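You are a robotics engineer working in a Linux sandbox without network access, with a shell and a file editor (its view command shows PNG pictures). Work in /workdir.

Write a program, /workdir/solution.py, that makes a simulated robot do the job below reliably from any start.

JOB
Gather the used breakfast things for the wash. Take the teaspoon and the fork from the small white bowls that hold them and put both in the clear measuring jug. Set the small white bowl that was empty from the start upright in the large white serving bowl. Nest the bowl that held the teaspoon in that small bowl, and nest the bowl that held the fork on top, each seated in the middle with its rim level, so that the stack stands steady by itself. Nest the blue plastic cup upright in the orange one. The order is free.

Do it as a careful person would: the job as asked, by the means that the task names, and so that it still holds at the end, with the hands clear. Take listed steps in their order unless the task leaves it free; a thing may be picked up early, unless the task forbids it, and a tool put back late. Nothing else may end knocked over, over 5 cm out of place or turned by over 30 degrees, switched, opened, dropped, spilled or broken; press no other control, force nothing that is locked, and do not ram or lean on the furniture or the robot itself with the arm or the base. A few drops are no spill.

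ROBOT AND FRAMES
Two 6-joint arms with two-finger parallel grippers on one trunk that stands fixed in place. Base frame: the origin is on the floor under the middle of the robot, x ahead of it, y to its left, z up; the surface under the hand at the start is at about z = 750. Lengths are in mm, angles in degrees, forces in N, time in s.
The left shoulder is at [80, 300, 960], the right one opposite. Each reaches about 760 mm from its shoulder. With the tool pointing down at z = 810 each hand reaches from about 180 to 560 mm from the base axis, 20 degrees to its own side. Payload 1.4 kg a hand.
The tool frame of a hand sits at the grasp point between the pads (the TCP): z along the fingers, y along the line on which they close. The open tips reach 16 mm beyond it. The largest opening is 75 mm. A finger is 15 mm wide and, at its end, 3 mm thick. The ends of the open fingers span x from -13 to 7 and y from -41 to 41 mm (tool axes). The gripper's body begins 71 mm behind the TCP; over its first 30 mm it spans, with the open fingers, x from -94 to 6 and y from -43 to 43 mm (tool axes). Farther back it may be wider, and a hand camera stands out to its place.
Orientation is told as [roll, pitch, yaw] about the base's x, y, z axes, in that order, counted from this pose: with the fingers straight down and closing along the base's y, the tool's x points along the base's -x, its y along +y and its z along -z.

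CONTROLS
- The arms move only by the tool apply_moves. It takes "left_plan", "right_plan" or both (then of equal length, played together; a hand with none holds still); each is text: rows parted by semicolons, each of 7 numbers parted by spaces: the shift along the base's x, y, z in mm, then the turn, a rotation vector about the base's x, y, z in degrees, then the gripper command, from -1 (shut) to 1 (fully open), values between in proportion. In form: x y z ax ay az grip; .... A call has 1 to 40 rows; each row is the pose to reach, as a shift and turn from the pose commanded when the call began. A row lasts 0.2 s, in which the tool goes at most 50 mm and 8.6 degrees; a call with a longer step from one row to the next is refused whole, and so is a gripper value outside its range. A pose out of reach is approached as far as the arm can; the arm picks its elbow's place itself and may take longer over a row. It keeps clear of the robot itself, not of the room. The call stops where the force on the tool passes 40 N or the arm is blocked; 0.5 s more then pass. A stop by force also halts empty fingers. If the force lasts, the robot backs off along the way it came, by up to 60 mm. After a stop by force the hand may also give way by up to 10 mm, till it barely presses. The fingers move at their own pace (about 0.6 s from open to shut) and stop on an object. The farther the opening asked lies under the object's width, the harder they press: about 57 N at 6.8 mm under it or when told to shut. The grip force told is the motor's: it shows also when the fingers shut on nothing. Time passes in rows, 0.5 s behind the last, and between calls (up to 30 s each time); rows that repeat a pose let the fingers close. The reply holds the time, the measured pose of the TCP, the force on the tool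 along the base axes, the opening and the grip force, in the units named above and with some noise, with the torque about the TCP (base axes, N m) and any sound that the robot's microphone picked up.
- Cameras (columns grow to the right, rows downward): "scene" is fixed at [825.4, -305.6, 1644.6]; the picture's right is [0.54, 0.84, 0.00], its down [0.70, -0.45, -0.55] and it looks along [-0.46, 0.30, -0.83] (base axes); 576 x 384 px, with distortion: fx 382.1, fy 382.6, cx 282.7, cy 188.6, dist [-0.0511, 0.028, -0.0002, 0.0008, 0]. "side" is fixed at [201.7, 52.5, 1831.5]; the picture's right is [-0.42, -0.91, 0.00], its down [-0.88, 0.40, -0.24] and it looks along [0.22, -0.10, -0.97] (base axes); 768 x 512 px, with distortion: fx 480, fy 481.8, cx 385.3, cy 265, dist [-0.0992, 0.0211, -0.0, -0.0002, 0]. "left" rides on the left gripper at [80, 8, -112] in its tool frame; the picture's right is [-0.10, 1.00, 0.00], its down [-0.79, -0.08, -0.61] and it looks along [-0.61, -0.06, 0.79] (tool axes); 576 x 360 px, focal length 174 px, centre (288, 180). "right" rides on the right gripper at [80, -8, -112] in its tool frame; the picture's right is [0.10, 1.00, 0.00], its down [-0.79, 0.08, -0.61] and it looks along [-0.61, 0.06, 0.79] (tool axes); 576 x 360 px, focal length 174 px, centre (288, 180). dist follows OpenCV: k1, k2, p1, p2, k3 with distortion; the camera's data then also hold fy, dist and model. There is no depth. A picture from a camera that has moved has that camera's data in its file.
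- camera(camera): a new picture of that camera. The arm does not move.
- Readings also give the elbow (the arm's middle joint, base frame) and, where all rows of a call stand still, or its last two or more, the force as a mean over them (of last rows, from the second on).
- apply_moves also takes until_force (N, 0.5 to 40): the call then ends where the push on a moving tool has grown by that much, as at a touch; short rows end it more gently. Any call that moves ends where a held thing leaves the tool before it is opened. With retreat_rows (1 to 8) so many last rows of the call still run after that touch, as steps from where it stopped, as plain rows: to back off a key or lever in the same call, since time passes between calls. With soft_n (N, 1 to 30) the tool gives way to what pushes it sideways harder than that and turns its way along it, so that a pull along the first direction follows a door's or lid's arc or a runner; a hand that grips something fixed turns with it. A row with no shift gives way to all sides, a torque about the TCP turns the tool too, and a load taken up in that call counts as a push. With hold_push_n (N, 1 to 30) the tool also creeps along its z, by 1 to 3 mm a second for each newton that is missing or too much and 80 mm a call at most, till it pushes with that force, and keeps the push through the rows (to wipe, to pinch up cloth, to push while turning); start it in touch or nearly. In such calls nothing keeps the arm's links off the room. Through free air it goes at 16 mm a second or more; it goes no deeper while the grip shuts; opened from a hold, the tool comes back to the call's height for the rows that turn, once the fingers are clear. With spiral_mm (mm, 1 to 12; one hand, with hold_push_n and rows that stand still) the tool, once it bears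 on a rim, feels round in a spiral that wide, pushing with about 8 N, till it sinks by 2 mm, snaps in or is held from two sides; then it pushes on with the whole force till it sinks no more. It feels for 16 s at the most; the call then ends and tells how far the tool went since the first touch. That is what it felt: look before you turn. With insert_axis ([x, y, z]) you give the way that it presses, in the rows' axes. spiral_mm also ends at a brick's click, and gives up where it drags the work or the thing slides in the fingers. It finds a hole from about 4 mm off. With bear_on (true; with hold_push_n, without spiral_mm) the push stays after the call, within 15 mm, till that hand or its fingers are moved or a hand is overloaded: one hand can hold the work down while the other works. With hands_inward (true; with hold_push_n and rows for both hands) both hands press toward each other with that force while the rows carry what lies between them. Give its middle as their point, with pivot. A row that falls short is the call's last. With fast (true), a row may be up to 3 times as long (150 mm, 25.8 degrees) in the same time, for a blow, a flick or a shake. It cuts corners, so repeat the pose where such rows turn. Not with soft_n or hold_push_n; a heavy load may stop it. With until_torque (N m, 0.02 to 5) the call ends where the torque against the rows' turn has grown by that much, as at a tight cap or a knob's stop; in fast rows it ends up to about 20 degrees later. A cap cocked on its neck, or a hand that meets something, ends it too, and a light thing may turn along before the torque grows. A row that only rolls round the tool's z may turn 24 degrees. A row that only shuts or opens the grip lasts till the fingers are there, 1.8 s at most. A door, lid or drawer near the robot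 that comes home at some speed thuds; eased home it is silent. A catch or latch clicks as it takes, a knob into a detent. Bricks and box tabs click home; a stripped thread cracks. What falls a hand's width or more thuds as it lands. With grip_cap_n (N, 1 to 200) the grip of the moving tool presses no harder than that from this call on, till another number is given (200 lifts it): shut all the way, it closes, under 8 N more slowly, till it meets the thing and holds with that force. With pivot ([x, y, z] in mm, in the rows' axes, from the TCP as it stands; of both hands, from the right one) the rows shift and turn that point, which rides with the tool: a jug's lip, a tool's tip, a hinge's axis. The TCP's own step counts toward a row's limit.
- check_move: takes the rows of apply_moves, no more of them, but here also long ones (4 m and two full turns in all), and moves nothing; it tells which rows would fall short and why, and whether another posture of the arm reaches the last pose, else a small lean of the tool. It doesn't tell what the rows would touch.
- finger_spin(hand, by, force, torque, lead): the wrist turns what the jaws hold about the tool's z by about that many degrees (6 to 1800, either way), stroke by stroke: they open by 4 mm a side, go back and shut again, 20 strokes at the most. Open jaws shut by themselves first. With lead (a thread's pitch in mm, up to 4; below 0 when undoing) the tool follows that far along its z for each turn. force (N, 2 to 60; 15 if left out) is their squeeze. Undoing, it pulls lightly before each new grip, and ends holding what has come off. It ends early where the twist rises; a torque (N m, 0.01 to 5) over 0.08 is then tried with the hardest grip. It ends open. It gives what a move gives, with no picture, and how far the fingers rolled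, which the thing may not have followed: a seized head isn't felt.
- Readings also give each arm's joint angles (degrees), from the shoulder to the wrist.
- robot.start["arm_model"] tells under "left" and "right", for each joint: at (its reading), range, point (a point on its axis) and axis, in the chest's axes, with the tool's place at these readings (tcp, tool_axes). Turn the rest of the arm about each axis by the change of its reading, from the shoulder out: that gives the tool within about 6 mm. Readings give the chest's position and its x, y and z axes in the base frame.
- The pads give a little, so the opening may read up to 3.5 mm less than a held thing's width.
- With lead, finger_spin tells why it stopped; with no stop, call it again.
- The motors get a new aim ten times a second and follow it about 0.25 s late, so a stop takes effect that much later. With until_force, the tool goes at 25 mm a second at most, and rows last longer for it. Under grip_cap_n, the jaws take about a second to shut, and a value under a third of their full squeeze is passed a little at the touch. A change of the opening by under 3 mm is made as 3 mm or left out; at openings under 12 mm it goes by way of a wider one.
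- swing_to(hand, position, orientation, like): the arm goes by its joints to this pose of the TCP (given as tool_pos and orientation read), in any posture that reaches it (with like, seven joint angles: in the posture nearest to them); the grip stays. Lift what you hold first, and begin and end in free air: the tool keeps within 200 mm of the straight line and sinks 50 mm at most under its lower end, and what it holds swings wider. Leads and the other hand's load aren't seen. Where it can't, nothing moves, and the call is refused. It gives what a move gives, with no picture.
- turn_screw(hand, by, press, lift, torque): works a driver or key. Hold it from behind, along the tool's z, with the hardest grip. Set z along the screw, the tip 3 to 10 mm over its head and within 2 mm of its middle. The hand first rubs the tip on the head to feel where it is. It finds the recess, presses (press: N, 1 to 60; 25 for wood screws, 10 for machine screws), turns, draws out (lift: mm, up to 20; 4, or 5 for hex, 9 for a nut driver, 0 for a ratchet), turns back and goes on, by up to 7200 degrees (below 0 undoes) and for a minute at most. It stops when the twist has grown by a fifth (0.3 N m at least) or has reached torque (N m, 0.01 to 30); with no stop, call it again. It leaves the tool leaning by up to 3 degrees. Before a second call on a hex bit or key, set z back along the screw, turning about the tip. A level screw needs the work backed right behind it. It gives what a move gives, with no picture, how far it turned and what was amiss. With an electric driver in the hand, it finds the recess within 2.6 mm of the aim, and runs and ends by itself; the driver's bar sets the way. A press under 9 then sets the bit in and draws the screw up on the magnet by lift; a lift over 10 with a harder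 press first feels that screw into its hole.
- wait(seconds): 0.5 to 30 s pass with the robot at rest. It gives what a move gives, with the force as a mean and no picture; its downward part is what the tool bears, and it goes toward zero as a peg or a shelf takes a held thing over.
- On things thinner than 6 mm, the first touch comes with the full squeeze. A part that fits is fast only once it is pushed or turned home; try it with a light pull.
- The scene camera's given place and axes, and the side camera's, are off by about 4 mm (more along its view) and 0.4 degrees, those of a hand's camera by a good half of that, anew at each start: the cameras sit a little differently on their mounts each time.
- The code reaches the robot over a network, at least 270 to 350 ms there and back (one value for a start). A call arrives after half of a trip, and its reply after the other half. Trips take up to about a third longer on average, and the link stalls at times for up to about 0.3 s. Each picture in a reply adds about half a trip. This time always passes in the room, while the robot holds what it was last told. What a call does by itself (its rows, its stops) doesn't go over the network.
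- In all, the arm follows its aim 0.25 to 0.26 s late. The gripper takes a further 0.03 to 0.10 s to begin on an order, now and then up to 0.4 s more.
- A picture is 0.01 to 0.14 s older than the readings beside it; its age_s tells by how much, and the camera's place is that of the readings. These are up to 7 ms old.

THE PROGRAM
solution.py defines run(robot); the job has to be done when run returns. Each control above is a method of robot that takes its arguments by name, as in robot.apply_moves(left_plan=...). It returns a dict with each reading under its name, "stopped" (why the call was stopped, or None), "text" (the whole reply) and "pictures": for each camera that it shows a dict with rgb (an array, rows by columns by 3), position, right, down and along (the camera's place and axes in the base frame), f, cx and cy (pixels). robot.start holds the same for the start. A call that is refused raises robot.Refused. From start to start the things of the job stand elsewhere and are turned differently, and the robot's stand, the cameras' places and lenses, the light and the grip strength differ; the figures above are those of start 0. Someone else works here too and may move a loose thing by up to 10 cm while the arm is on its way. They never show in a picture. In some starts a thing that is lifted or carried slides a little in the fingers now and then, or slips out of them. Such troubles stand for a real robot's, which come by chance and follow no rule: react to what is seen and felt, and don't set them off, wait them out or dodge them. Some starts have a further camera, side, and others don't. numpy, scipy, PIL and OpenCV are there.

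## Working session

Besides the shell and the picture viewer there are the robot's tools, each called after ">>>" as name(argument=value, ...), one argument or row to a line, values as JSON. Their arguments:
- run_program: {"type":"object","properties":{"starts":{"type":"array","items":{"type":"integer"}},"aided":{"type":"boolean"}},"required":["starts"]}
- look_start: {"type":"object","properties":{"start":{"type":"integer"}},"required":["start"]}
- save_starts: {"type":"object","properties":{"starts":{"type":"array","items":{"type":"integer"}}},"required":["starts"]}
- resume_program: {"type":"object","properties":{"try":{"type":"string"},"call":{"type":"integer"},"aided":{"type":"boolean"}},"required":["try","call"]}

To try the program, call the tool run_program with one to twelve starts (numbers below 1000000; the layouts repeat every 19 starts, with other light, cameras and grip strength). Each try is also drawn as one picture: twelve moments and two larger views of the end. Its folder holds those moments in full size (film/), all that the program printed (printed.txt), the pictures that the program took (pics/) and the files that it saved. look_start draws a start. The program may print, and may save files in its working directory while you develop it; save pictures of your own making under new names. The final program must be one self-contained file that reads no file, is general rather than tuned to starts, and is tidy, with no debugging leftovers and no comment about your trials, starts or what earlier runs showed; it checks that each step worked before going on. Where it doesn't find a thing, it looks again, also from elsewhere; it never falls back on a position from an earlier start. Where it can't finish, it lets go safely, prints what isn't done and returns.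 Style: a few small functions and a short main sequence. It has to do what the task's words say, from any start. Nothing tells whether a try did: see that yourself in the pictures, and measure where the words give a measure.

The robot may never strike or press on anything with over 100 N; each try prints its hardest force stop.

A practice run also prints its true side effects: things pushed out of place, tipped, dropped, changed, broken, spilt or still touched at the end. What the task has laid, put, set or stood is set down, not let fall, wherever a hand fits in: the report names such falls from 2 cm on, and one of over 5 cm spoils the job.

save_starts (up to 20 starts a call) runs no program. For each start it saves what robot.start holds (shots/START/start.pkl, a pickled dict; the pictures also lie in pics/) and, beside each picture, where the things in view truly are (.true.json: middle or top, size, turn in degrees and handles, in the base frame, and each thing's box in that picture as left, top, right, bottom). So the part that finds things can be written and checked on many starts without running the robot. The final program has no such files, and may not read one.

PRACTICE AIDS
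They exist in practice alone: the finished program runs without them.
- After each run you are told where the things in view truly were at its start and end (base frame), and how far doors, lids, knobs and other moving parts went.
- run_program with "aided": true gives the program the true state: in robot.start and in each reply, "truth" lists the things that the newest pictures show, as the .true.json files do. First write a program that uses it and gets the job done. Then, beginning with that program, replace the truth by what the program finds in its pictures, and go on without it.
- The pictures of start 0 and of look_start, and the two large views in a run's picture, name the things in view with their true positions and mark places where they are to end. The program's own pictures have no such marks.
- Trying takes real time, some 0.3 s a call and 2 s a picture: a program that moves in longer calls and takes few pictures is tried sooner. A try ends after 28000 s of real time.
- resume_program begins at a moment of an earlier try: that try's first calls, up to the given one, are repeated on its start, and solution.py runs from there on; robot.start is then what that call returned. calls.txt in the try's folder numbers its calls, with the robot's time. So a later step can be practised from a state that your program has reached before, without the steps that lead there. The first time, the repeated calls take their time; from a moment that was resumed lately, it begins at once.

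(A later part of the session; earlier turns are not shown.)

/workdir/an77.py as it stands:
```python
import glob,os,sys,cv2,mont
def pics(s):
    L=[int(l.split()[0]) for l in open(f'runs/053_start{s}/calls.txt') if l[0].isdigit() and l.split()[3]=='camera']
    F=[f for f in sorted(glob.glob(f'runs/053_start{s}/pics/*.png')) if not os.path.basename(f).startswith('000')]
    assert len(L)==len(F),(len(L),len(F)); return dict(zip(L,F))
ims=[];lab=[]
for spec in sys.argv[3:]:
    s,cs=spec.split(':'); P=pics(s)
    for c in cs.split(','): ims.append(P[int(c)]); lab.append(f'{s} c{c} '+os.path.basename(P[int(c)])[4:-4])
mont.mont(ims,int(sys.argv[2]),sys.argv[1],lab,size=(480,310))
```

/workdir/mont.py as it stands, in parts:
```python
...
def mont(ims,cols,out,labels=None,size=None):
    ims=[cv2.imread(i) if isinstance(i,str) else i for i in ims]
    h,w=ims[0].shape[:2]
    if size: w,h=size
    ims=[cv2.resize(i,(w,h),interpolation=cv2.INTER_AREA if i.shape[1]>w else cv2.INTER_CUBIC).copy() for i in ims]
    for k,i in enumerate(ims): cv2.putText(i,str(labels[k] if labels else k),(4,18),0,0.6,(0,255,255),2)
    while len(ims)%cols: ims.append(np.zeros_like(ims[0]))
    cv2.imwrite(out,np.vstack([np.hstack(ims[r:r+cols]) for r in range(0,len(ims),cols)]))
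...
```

View /workdir/viz/r1.png

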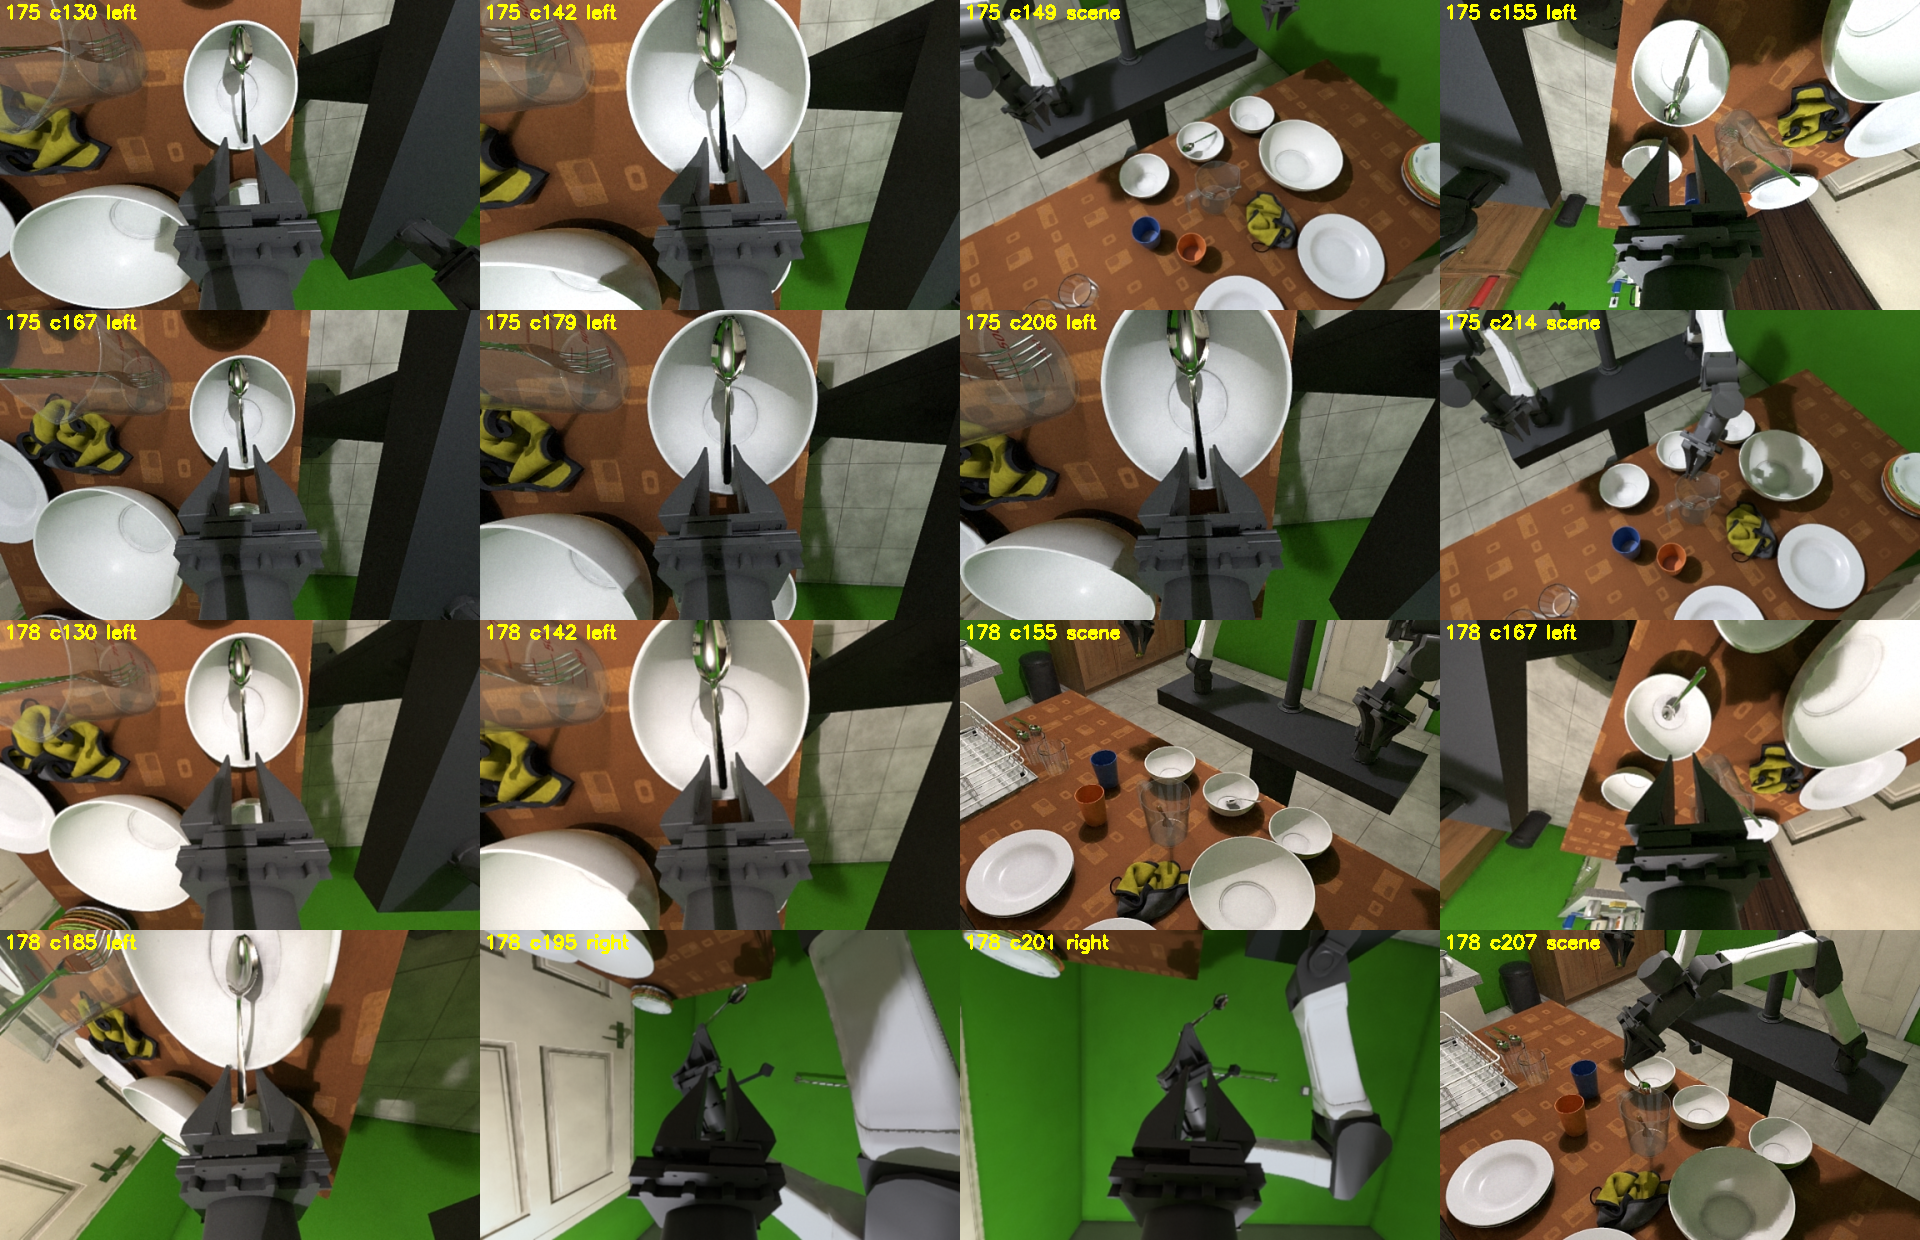

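View /workdir/viz/r2.png

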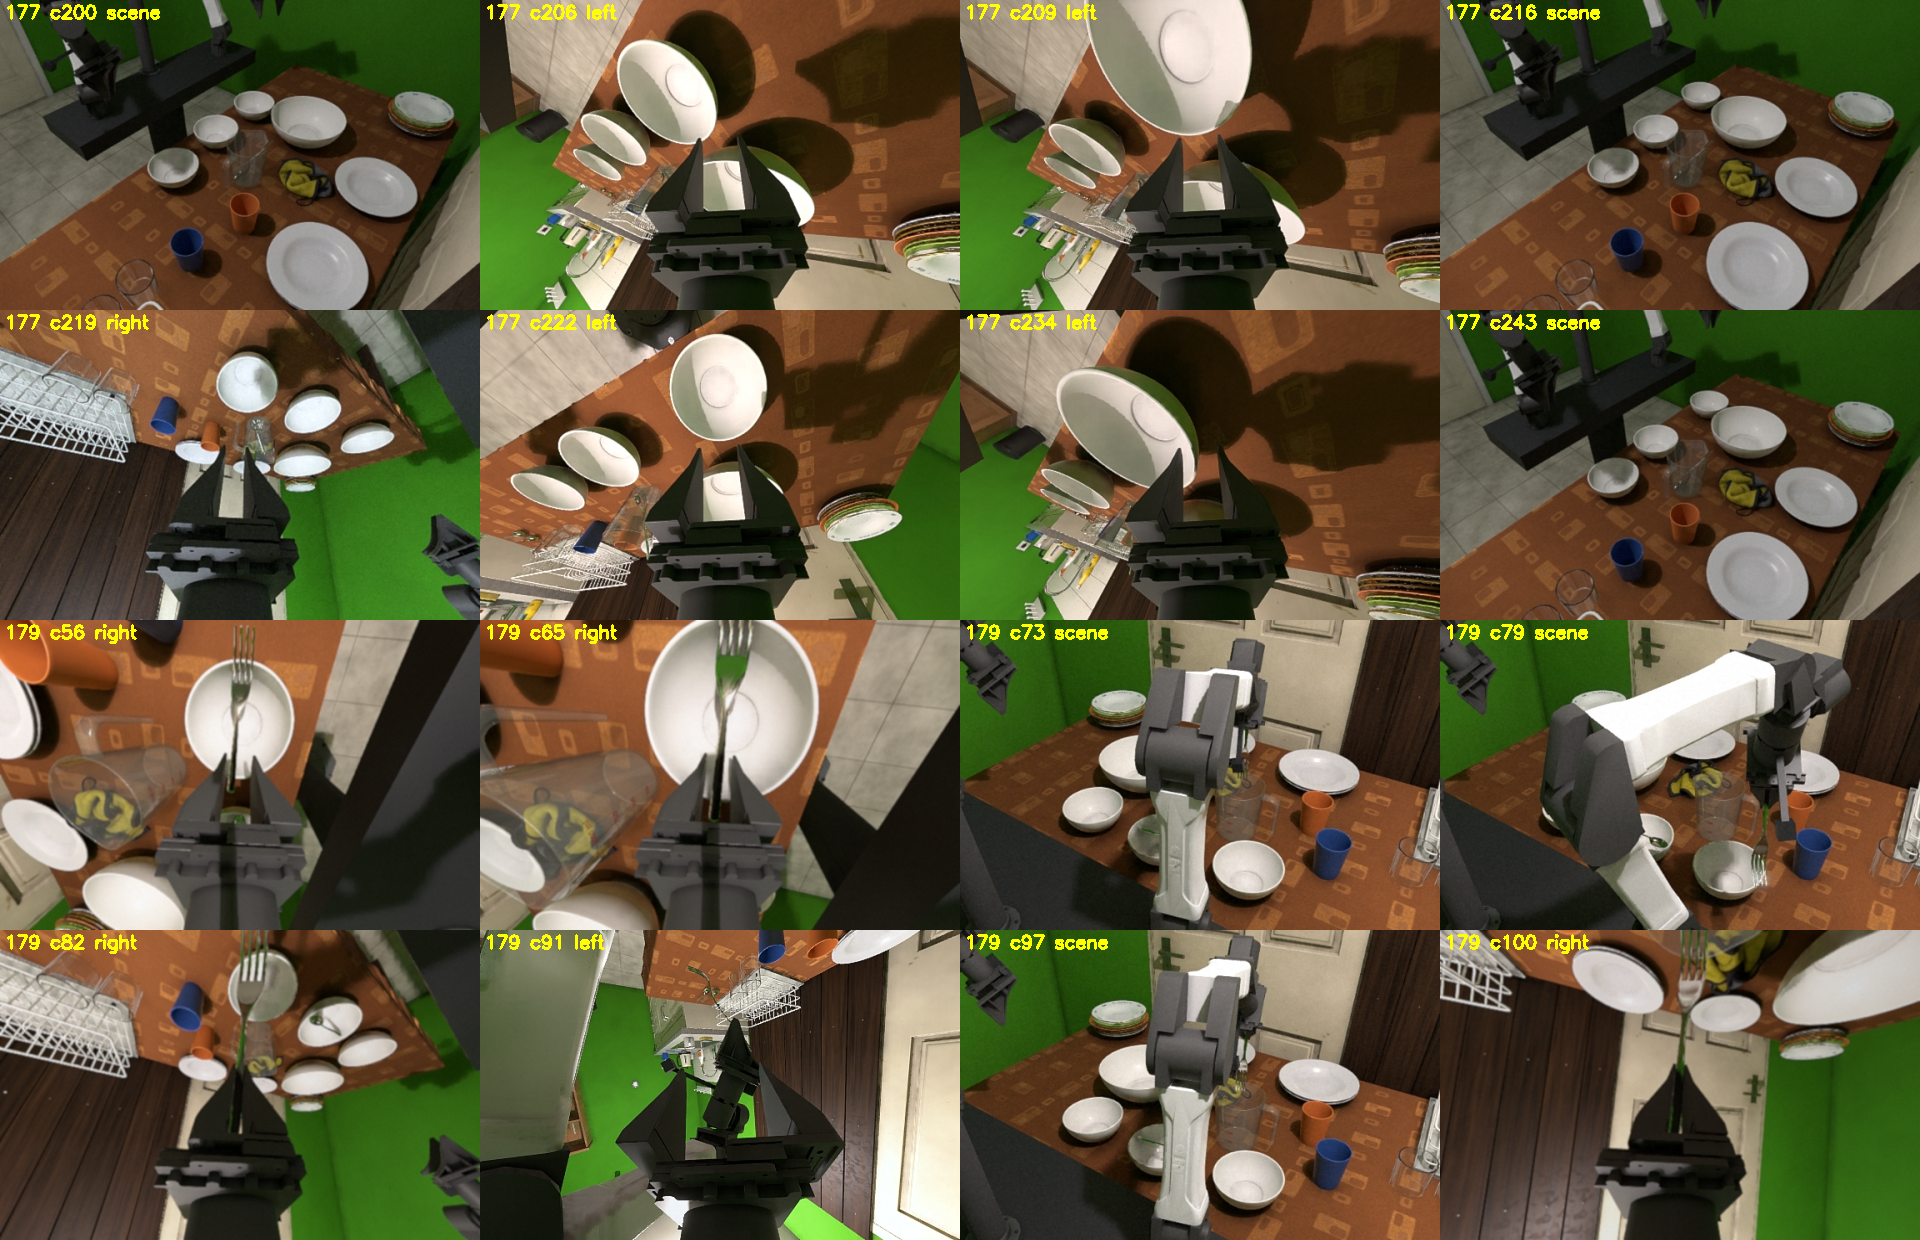

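```bash
cd /workdir && for r in "175 412 490" "181 411 480" "177 243 280"; do set -- $r; echo "== $r"; awk -v a=$2 -v b=$3 '$1+0>=a && $1+0<=b {printf "%s", ($4=="camera" ? " c"$1 : ".")} END{print ""}' runs/053_start$1/calls.txt; done; for r in "175 139 149" "175 176 188" "175 203 214" "177 231 243" "178 139 155"; do set -- $r; echo "== $r"; awk -v a=$2 -v b=$3 '$1+0>=a && $1+0<=b {printf "%s%s ", ($4=="camera" ? "c" : ""), $2} END{print ""}' runs/053_start$1/calls.txt; done
```

```text
== 175 412 490
 c412 c413 c414 c415.. c418.... c423.. c426.. c429.. c432... c436 c437 c438..... c444 c445 c446 c447.. c450.. c453.. c456.... c461.. c464.. c467.. c470.. c473..... c479 c480 c481.... c486 c487 c488 c489.
== 181 411 480
 c411 c412 c413 c414 c415 c416 c417 c418.. c421.. c424.. c427.. c430... c434 c435 c436.... c441 c442 c443 c444.. c447 c448 c449.. c452 c453 c454.. c457 c458 c459.. c462 c463 c464....... c472 c473 c474.. c477 c478 c479 c480
== 177 243 280
 c243 c244 c245 c246.. c249.. c252.. c255.. c258.. c261.. c264.. c267... c271 c272 c273.... c278 c279 c280
== 175 139 149
c263.6 267.6 268.6 c268.9 274.0 275.0 277.4 278.5 284.6 285.6 c285.9 
== 175 176 188
c378.5 382.6 383.6 c384.0 389.3 390.4 392.4 393.5 395.7 396.7 402.8 403.9 c404.2 
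== 175 203 214
c442.4 446.0 447.0 c447.3 451.8 453.6 454.6 456.3 457.3 465.1 466.2 c466.5 
== 177 231 243
c409.3 411.1 412.2 c412.8 414.8 417.0 418.7 419.8 421.5 422.6 425.0 426.1 c426.6 
== 178 139 155
c269.9 273.6 274.7 c275.1 278.9 279.9 281.4 283.2 284.3 286.0 287.4 288.5 289.8 290.8 296.8 297.8 c298.2 
```

```bash
cd /workdir && python3 an77.py viz/r3.png 4 175:396,402,405,412,418,432,436,437,438,444,447,450,456,461,473,479; python3 an77.py viz/r4.png 4 181:444,447,452,457,462,472,477,480,441,449,454,459,464,474,478,442
```

```text
(no output)
```

View /workdir/viz/r3.png

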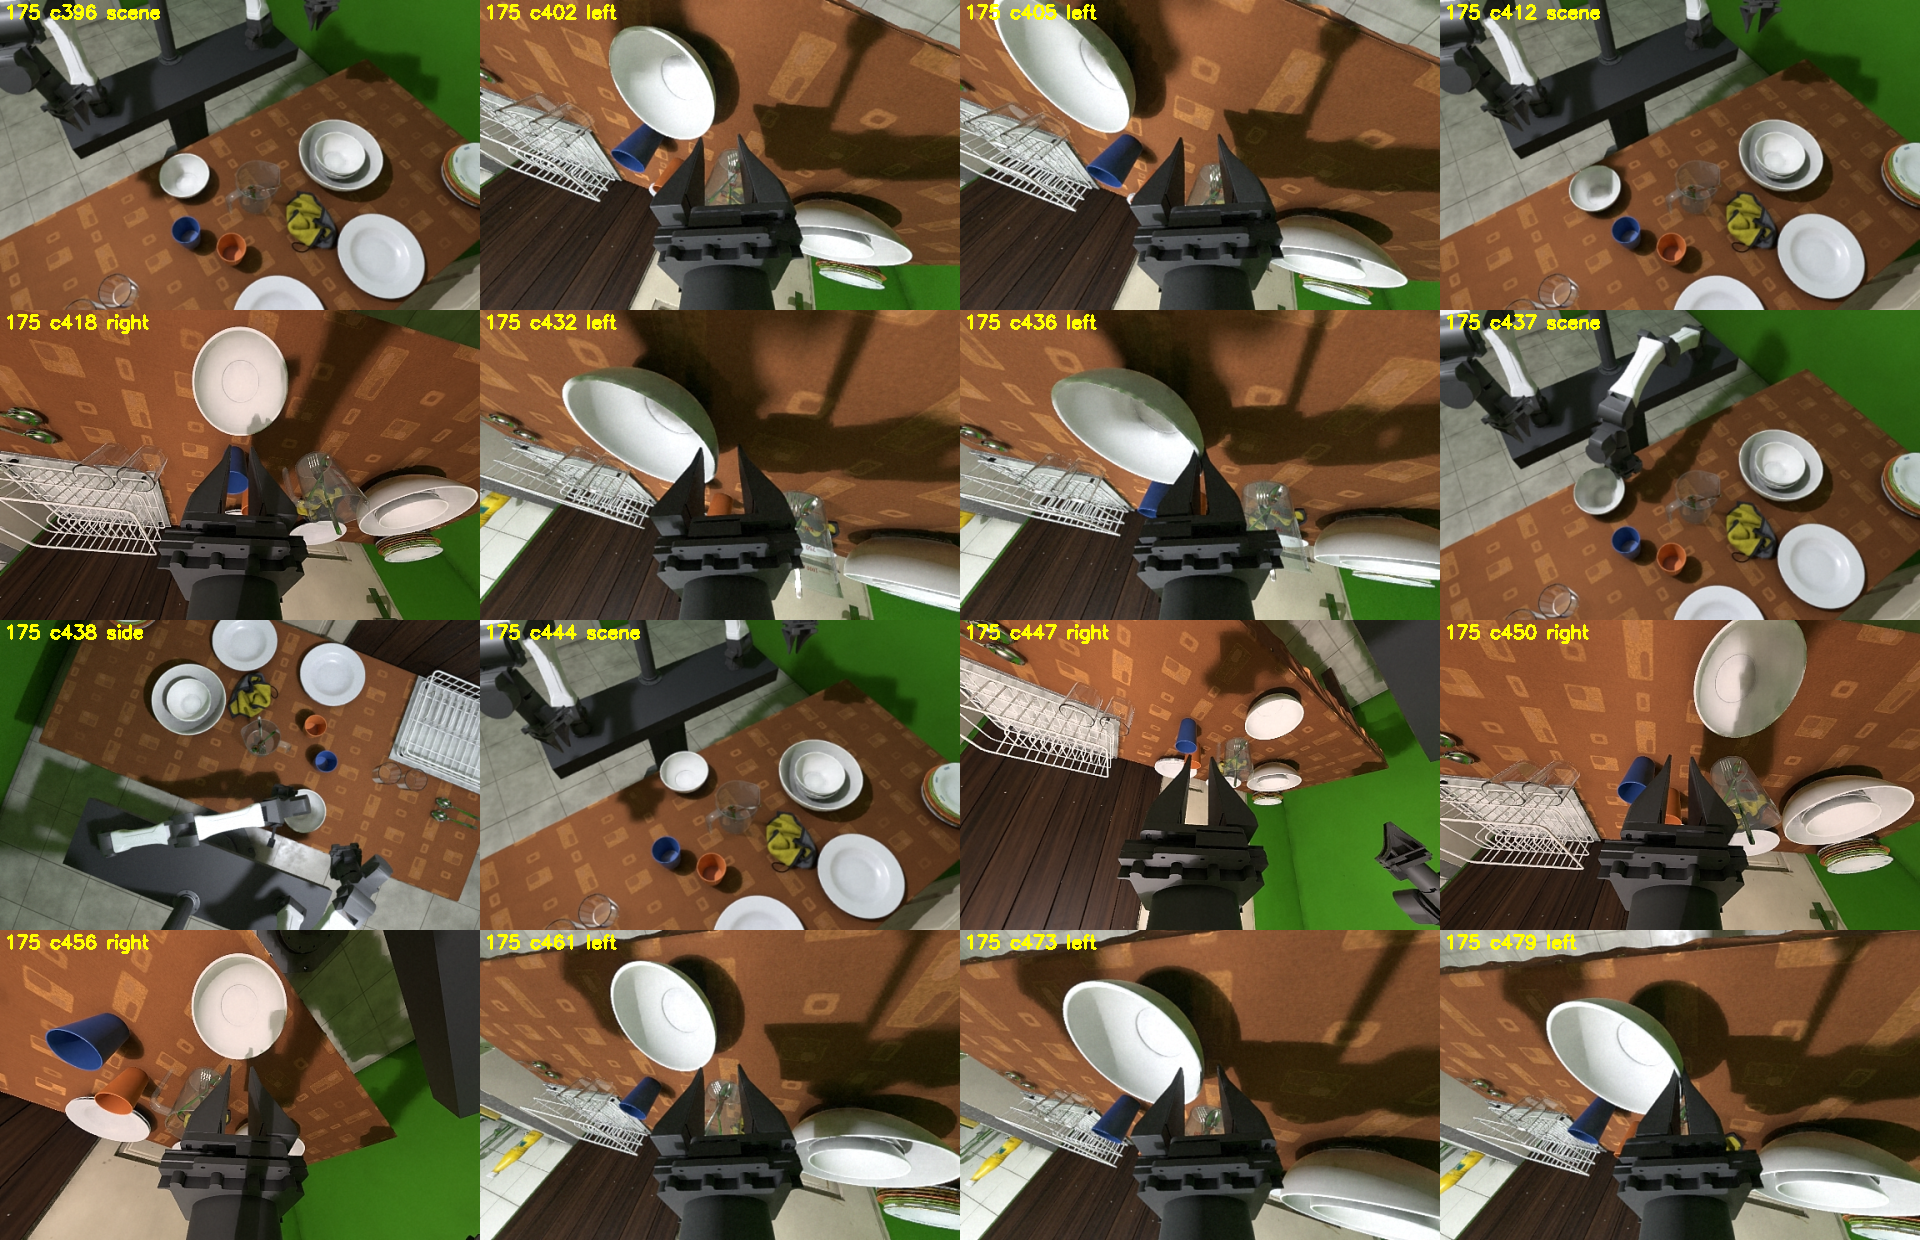

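View /workdir/viz/r4.png

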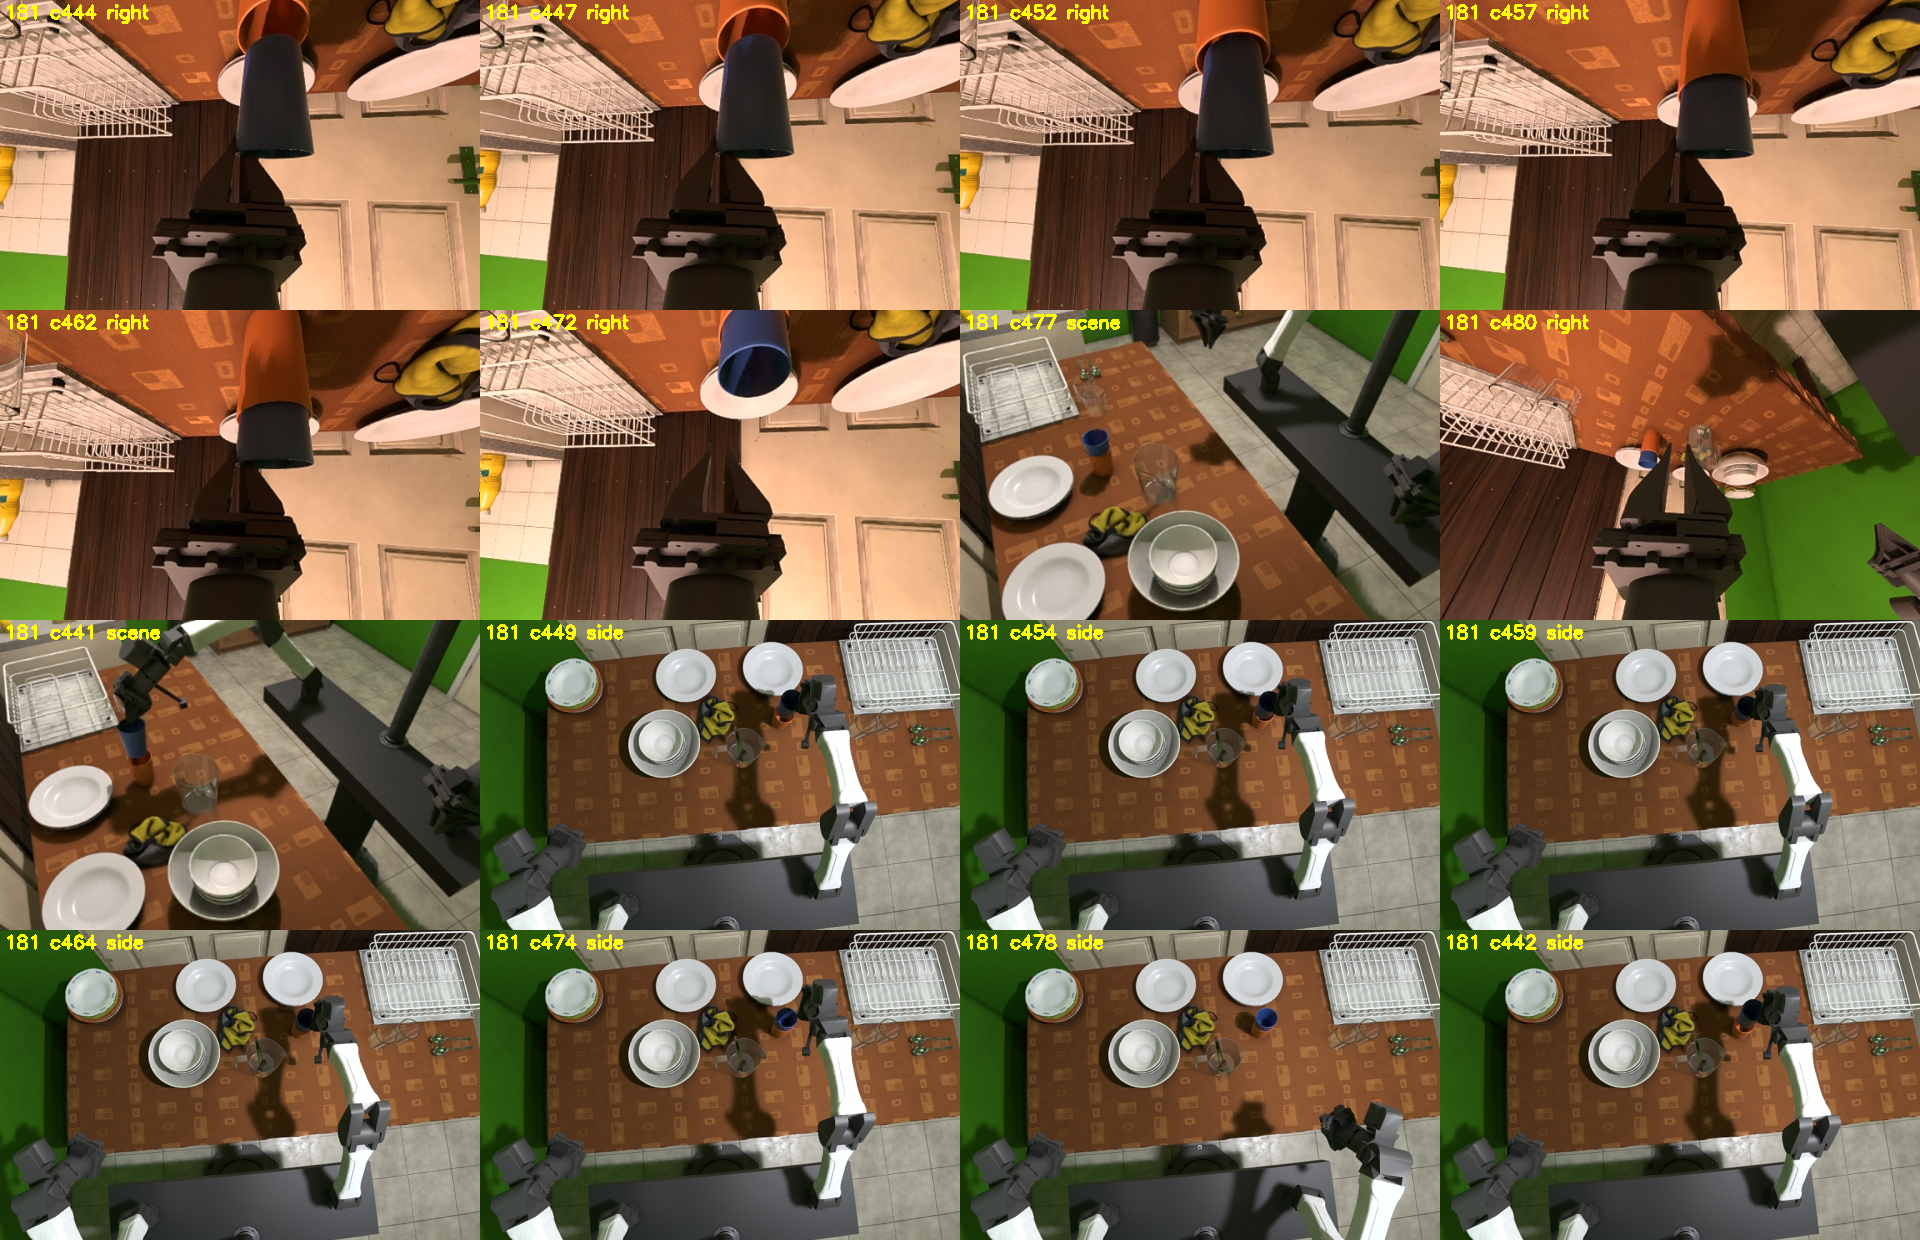

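```bash
cd /workdir && cmp solution.py solution_v18.py && cmp solution.py runs/053_start182/solution.py && echo "delivered file = tested file"; grep -n "^import\|^from" solution.py; grep -nE "open\(|pickle|truth|trace\(|start [0-9]" solution.py; for d in runs/037_* runs/043_* runs/044_* runs/045_*; do [ -d $d ] && echo "$d calls=$(grep -c '^[0-9]' $d/calls.txt 2>/dev/null) film=$(ls $d/film 2>/dev/null | wc -l) $(head -c 90 $d/printed.txt 2>/dev/null | tr '\n' ' ')"; done; python3 - <<'E'
import glob,cv2,mont
fs=[sorted(glob.glob(d+'/film/*.png'))[-1] for d in sorted(glob.glob('runs/043_*')) if glob.glob(d+'/film/*.png')]
mont.mont(fs,3,'viz/end043.png',[f.split('/')[1] for f in fs])
E
```

```text
delivered file = tested file
7:from collections import namedtuple
8:from contextlib import suppress
9:from itertools import permutations, product
11:import cv2
12:import numpy as np
13:from scipy.linalg import block_diag
14:from scipy.spatial.transform import Rotation
runs/037_start107 calls=462 film=12 
runs/037_start108 calls=770 film=12 Not done: the fork into the jug. 
runs/037_start109 calls=534 film=12 
runs/037_start110 calls=467 film=12 
runs/037_start111 calls=459 film=12 
runs/037_start112 calls=500 film=12 
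runs/043_start130 calls=270 film=12 
runs/043_start131 calls=465 film=12 
runs/043_start132 calls=486 film=12 
runs/043_start133 calls= film=0 
runs/043_start134 calls=547 film=12 
runs/043_start135 calls= film=0 
runs/043_start136 calls=466 film=12 
runs/044_start137 calls=483 film=12 
runs/044_start138 calls=462 film=12 
runs/044_start139 calls=465 film=12 
runs/044_start140 calls=470 film=12 
runs/044_start141 calls=494 film=12 
runs/044_start142 calls=463 film=12 
runs/044_start143 calls=482 film=12 
runs/044_start144 calls=776 film=12 Not done: the empty bowl into the serving bowl. Not done: the teaspoon's bowl into the emp
runs/045_start144 calls=221 film=12 time: 352.9 left_tool_pos: [353.6, 212.4, 911.0] left_orientation: [18.7, -12.0, -110.9] l
```

View /workdir/viz/end043.png

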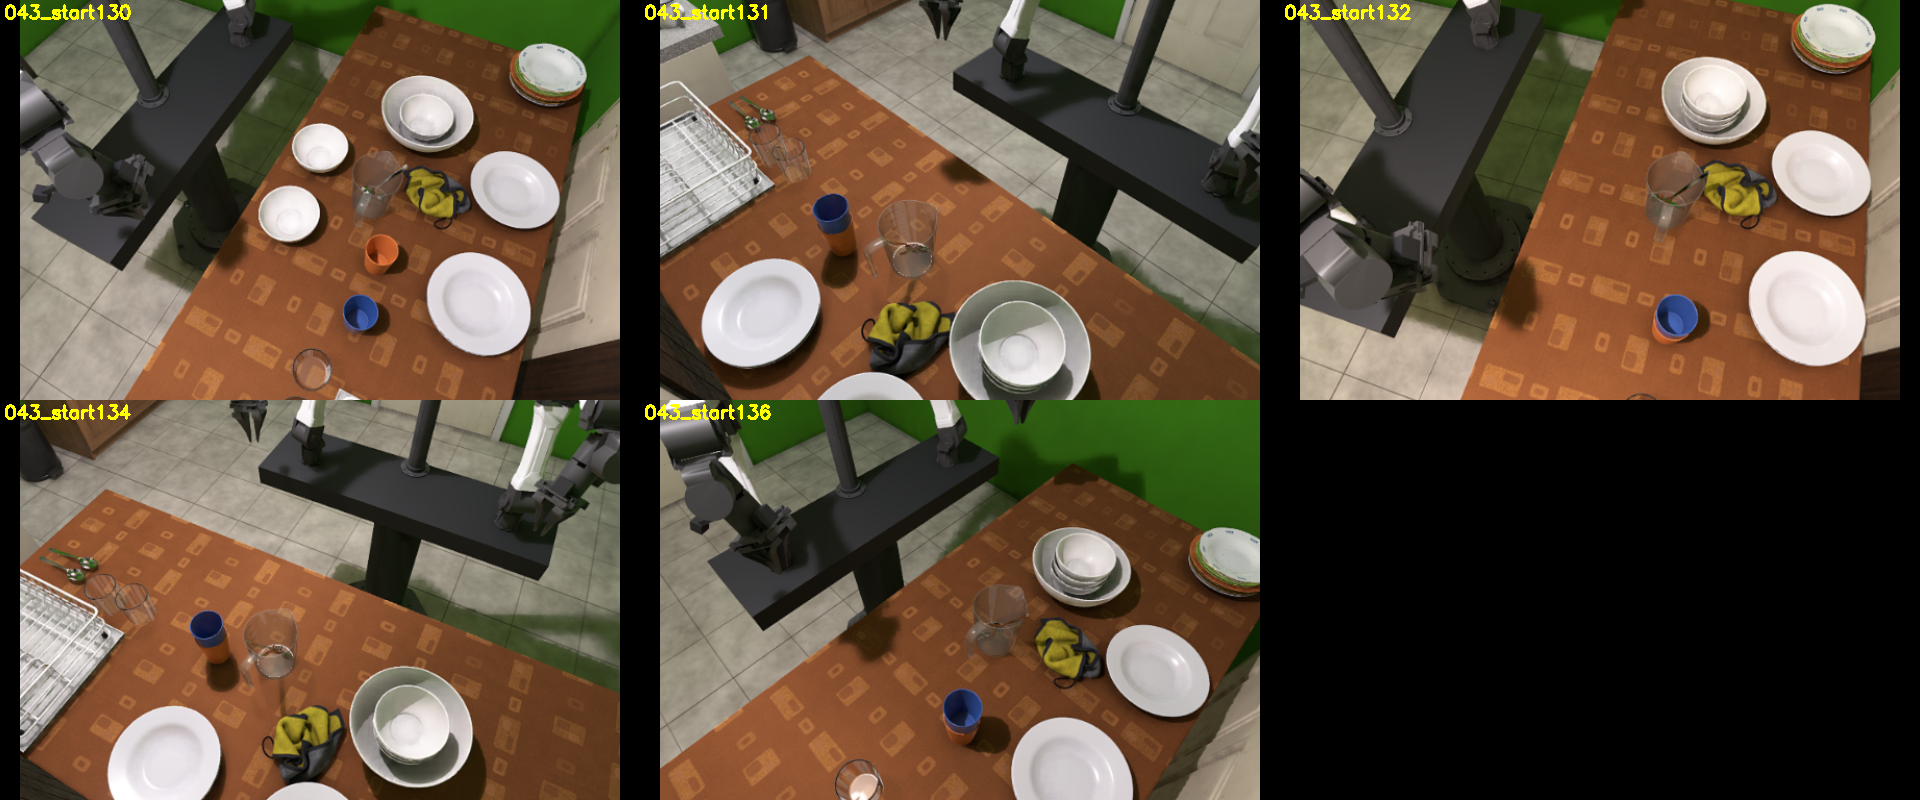

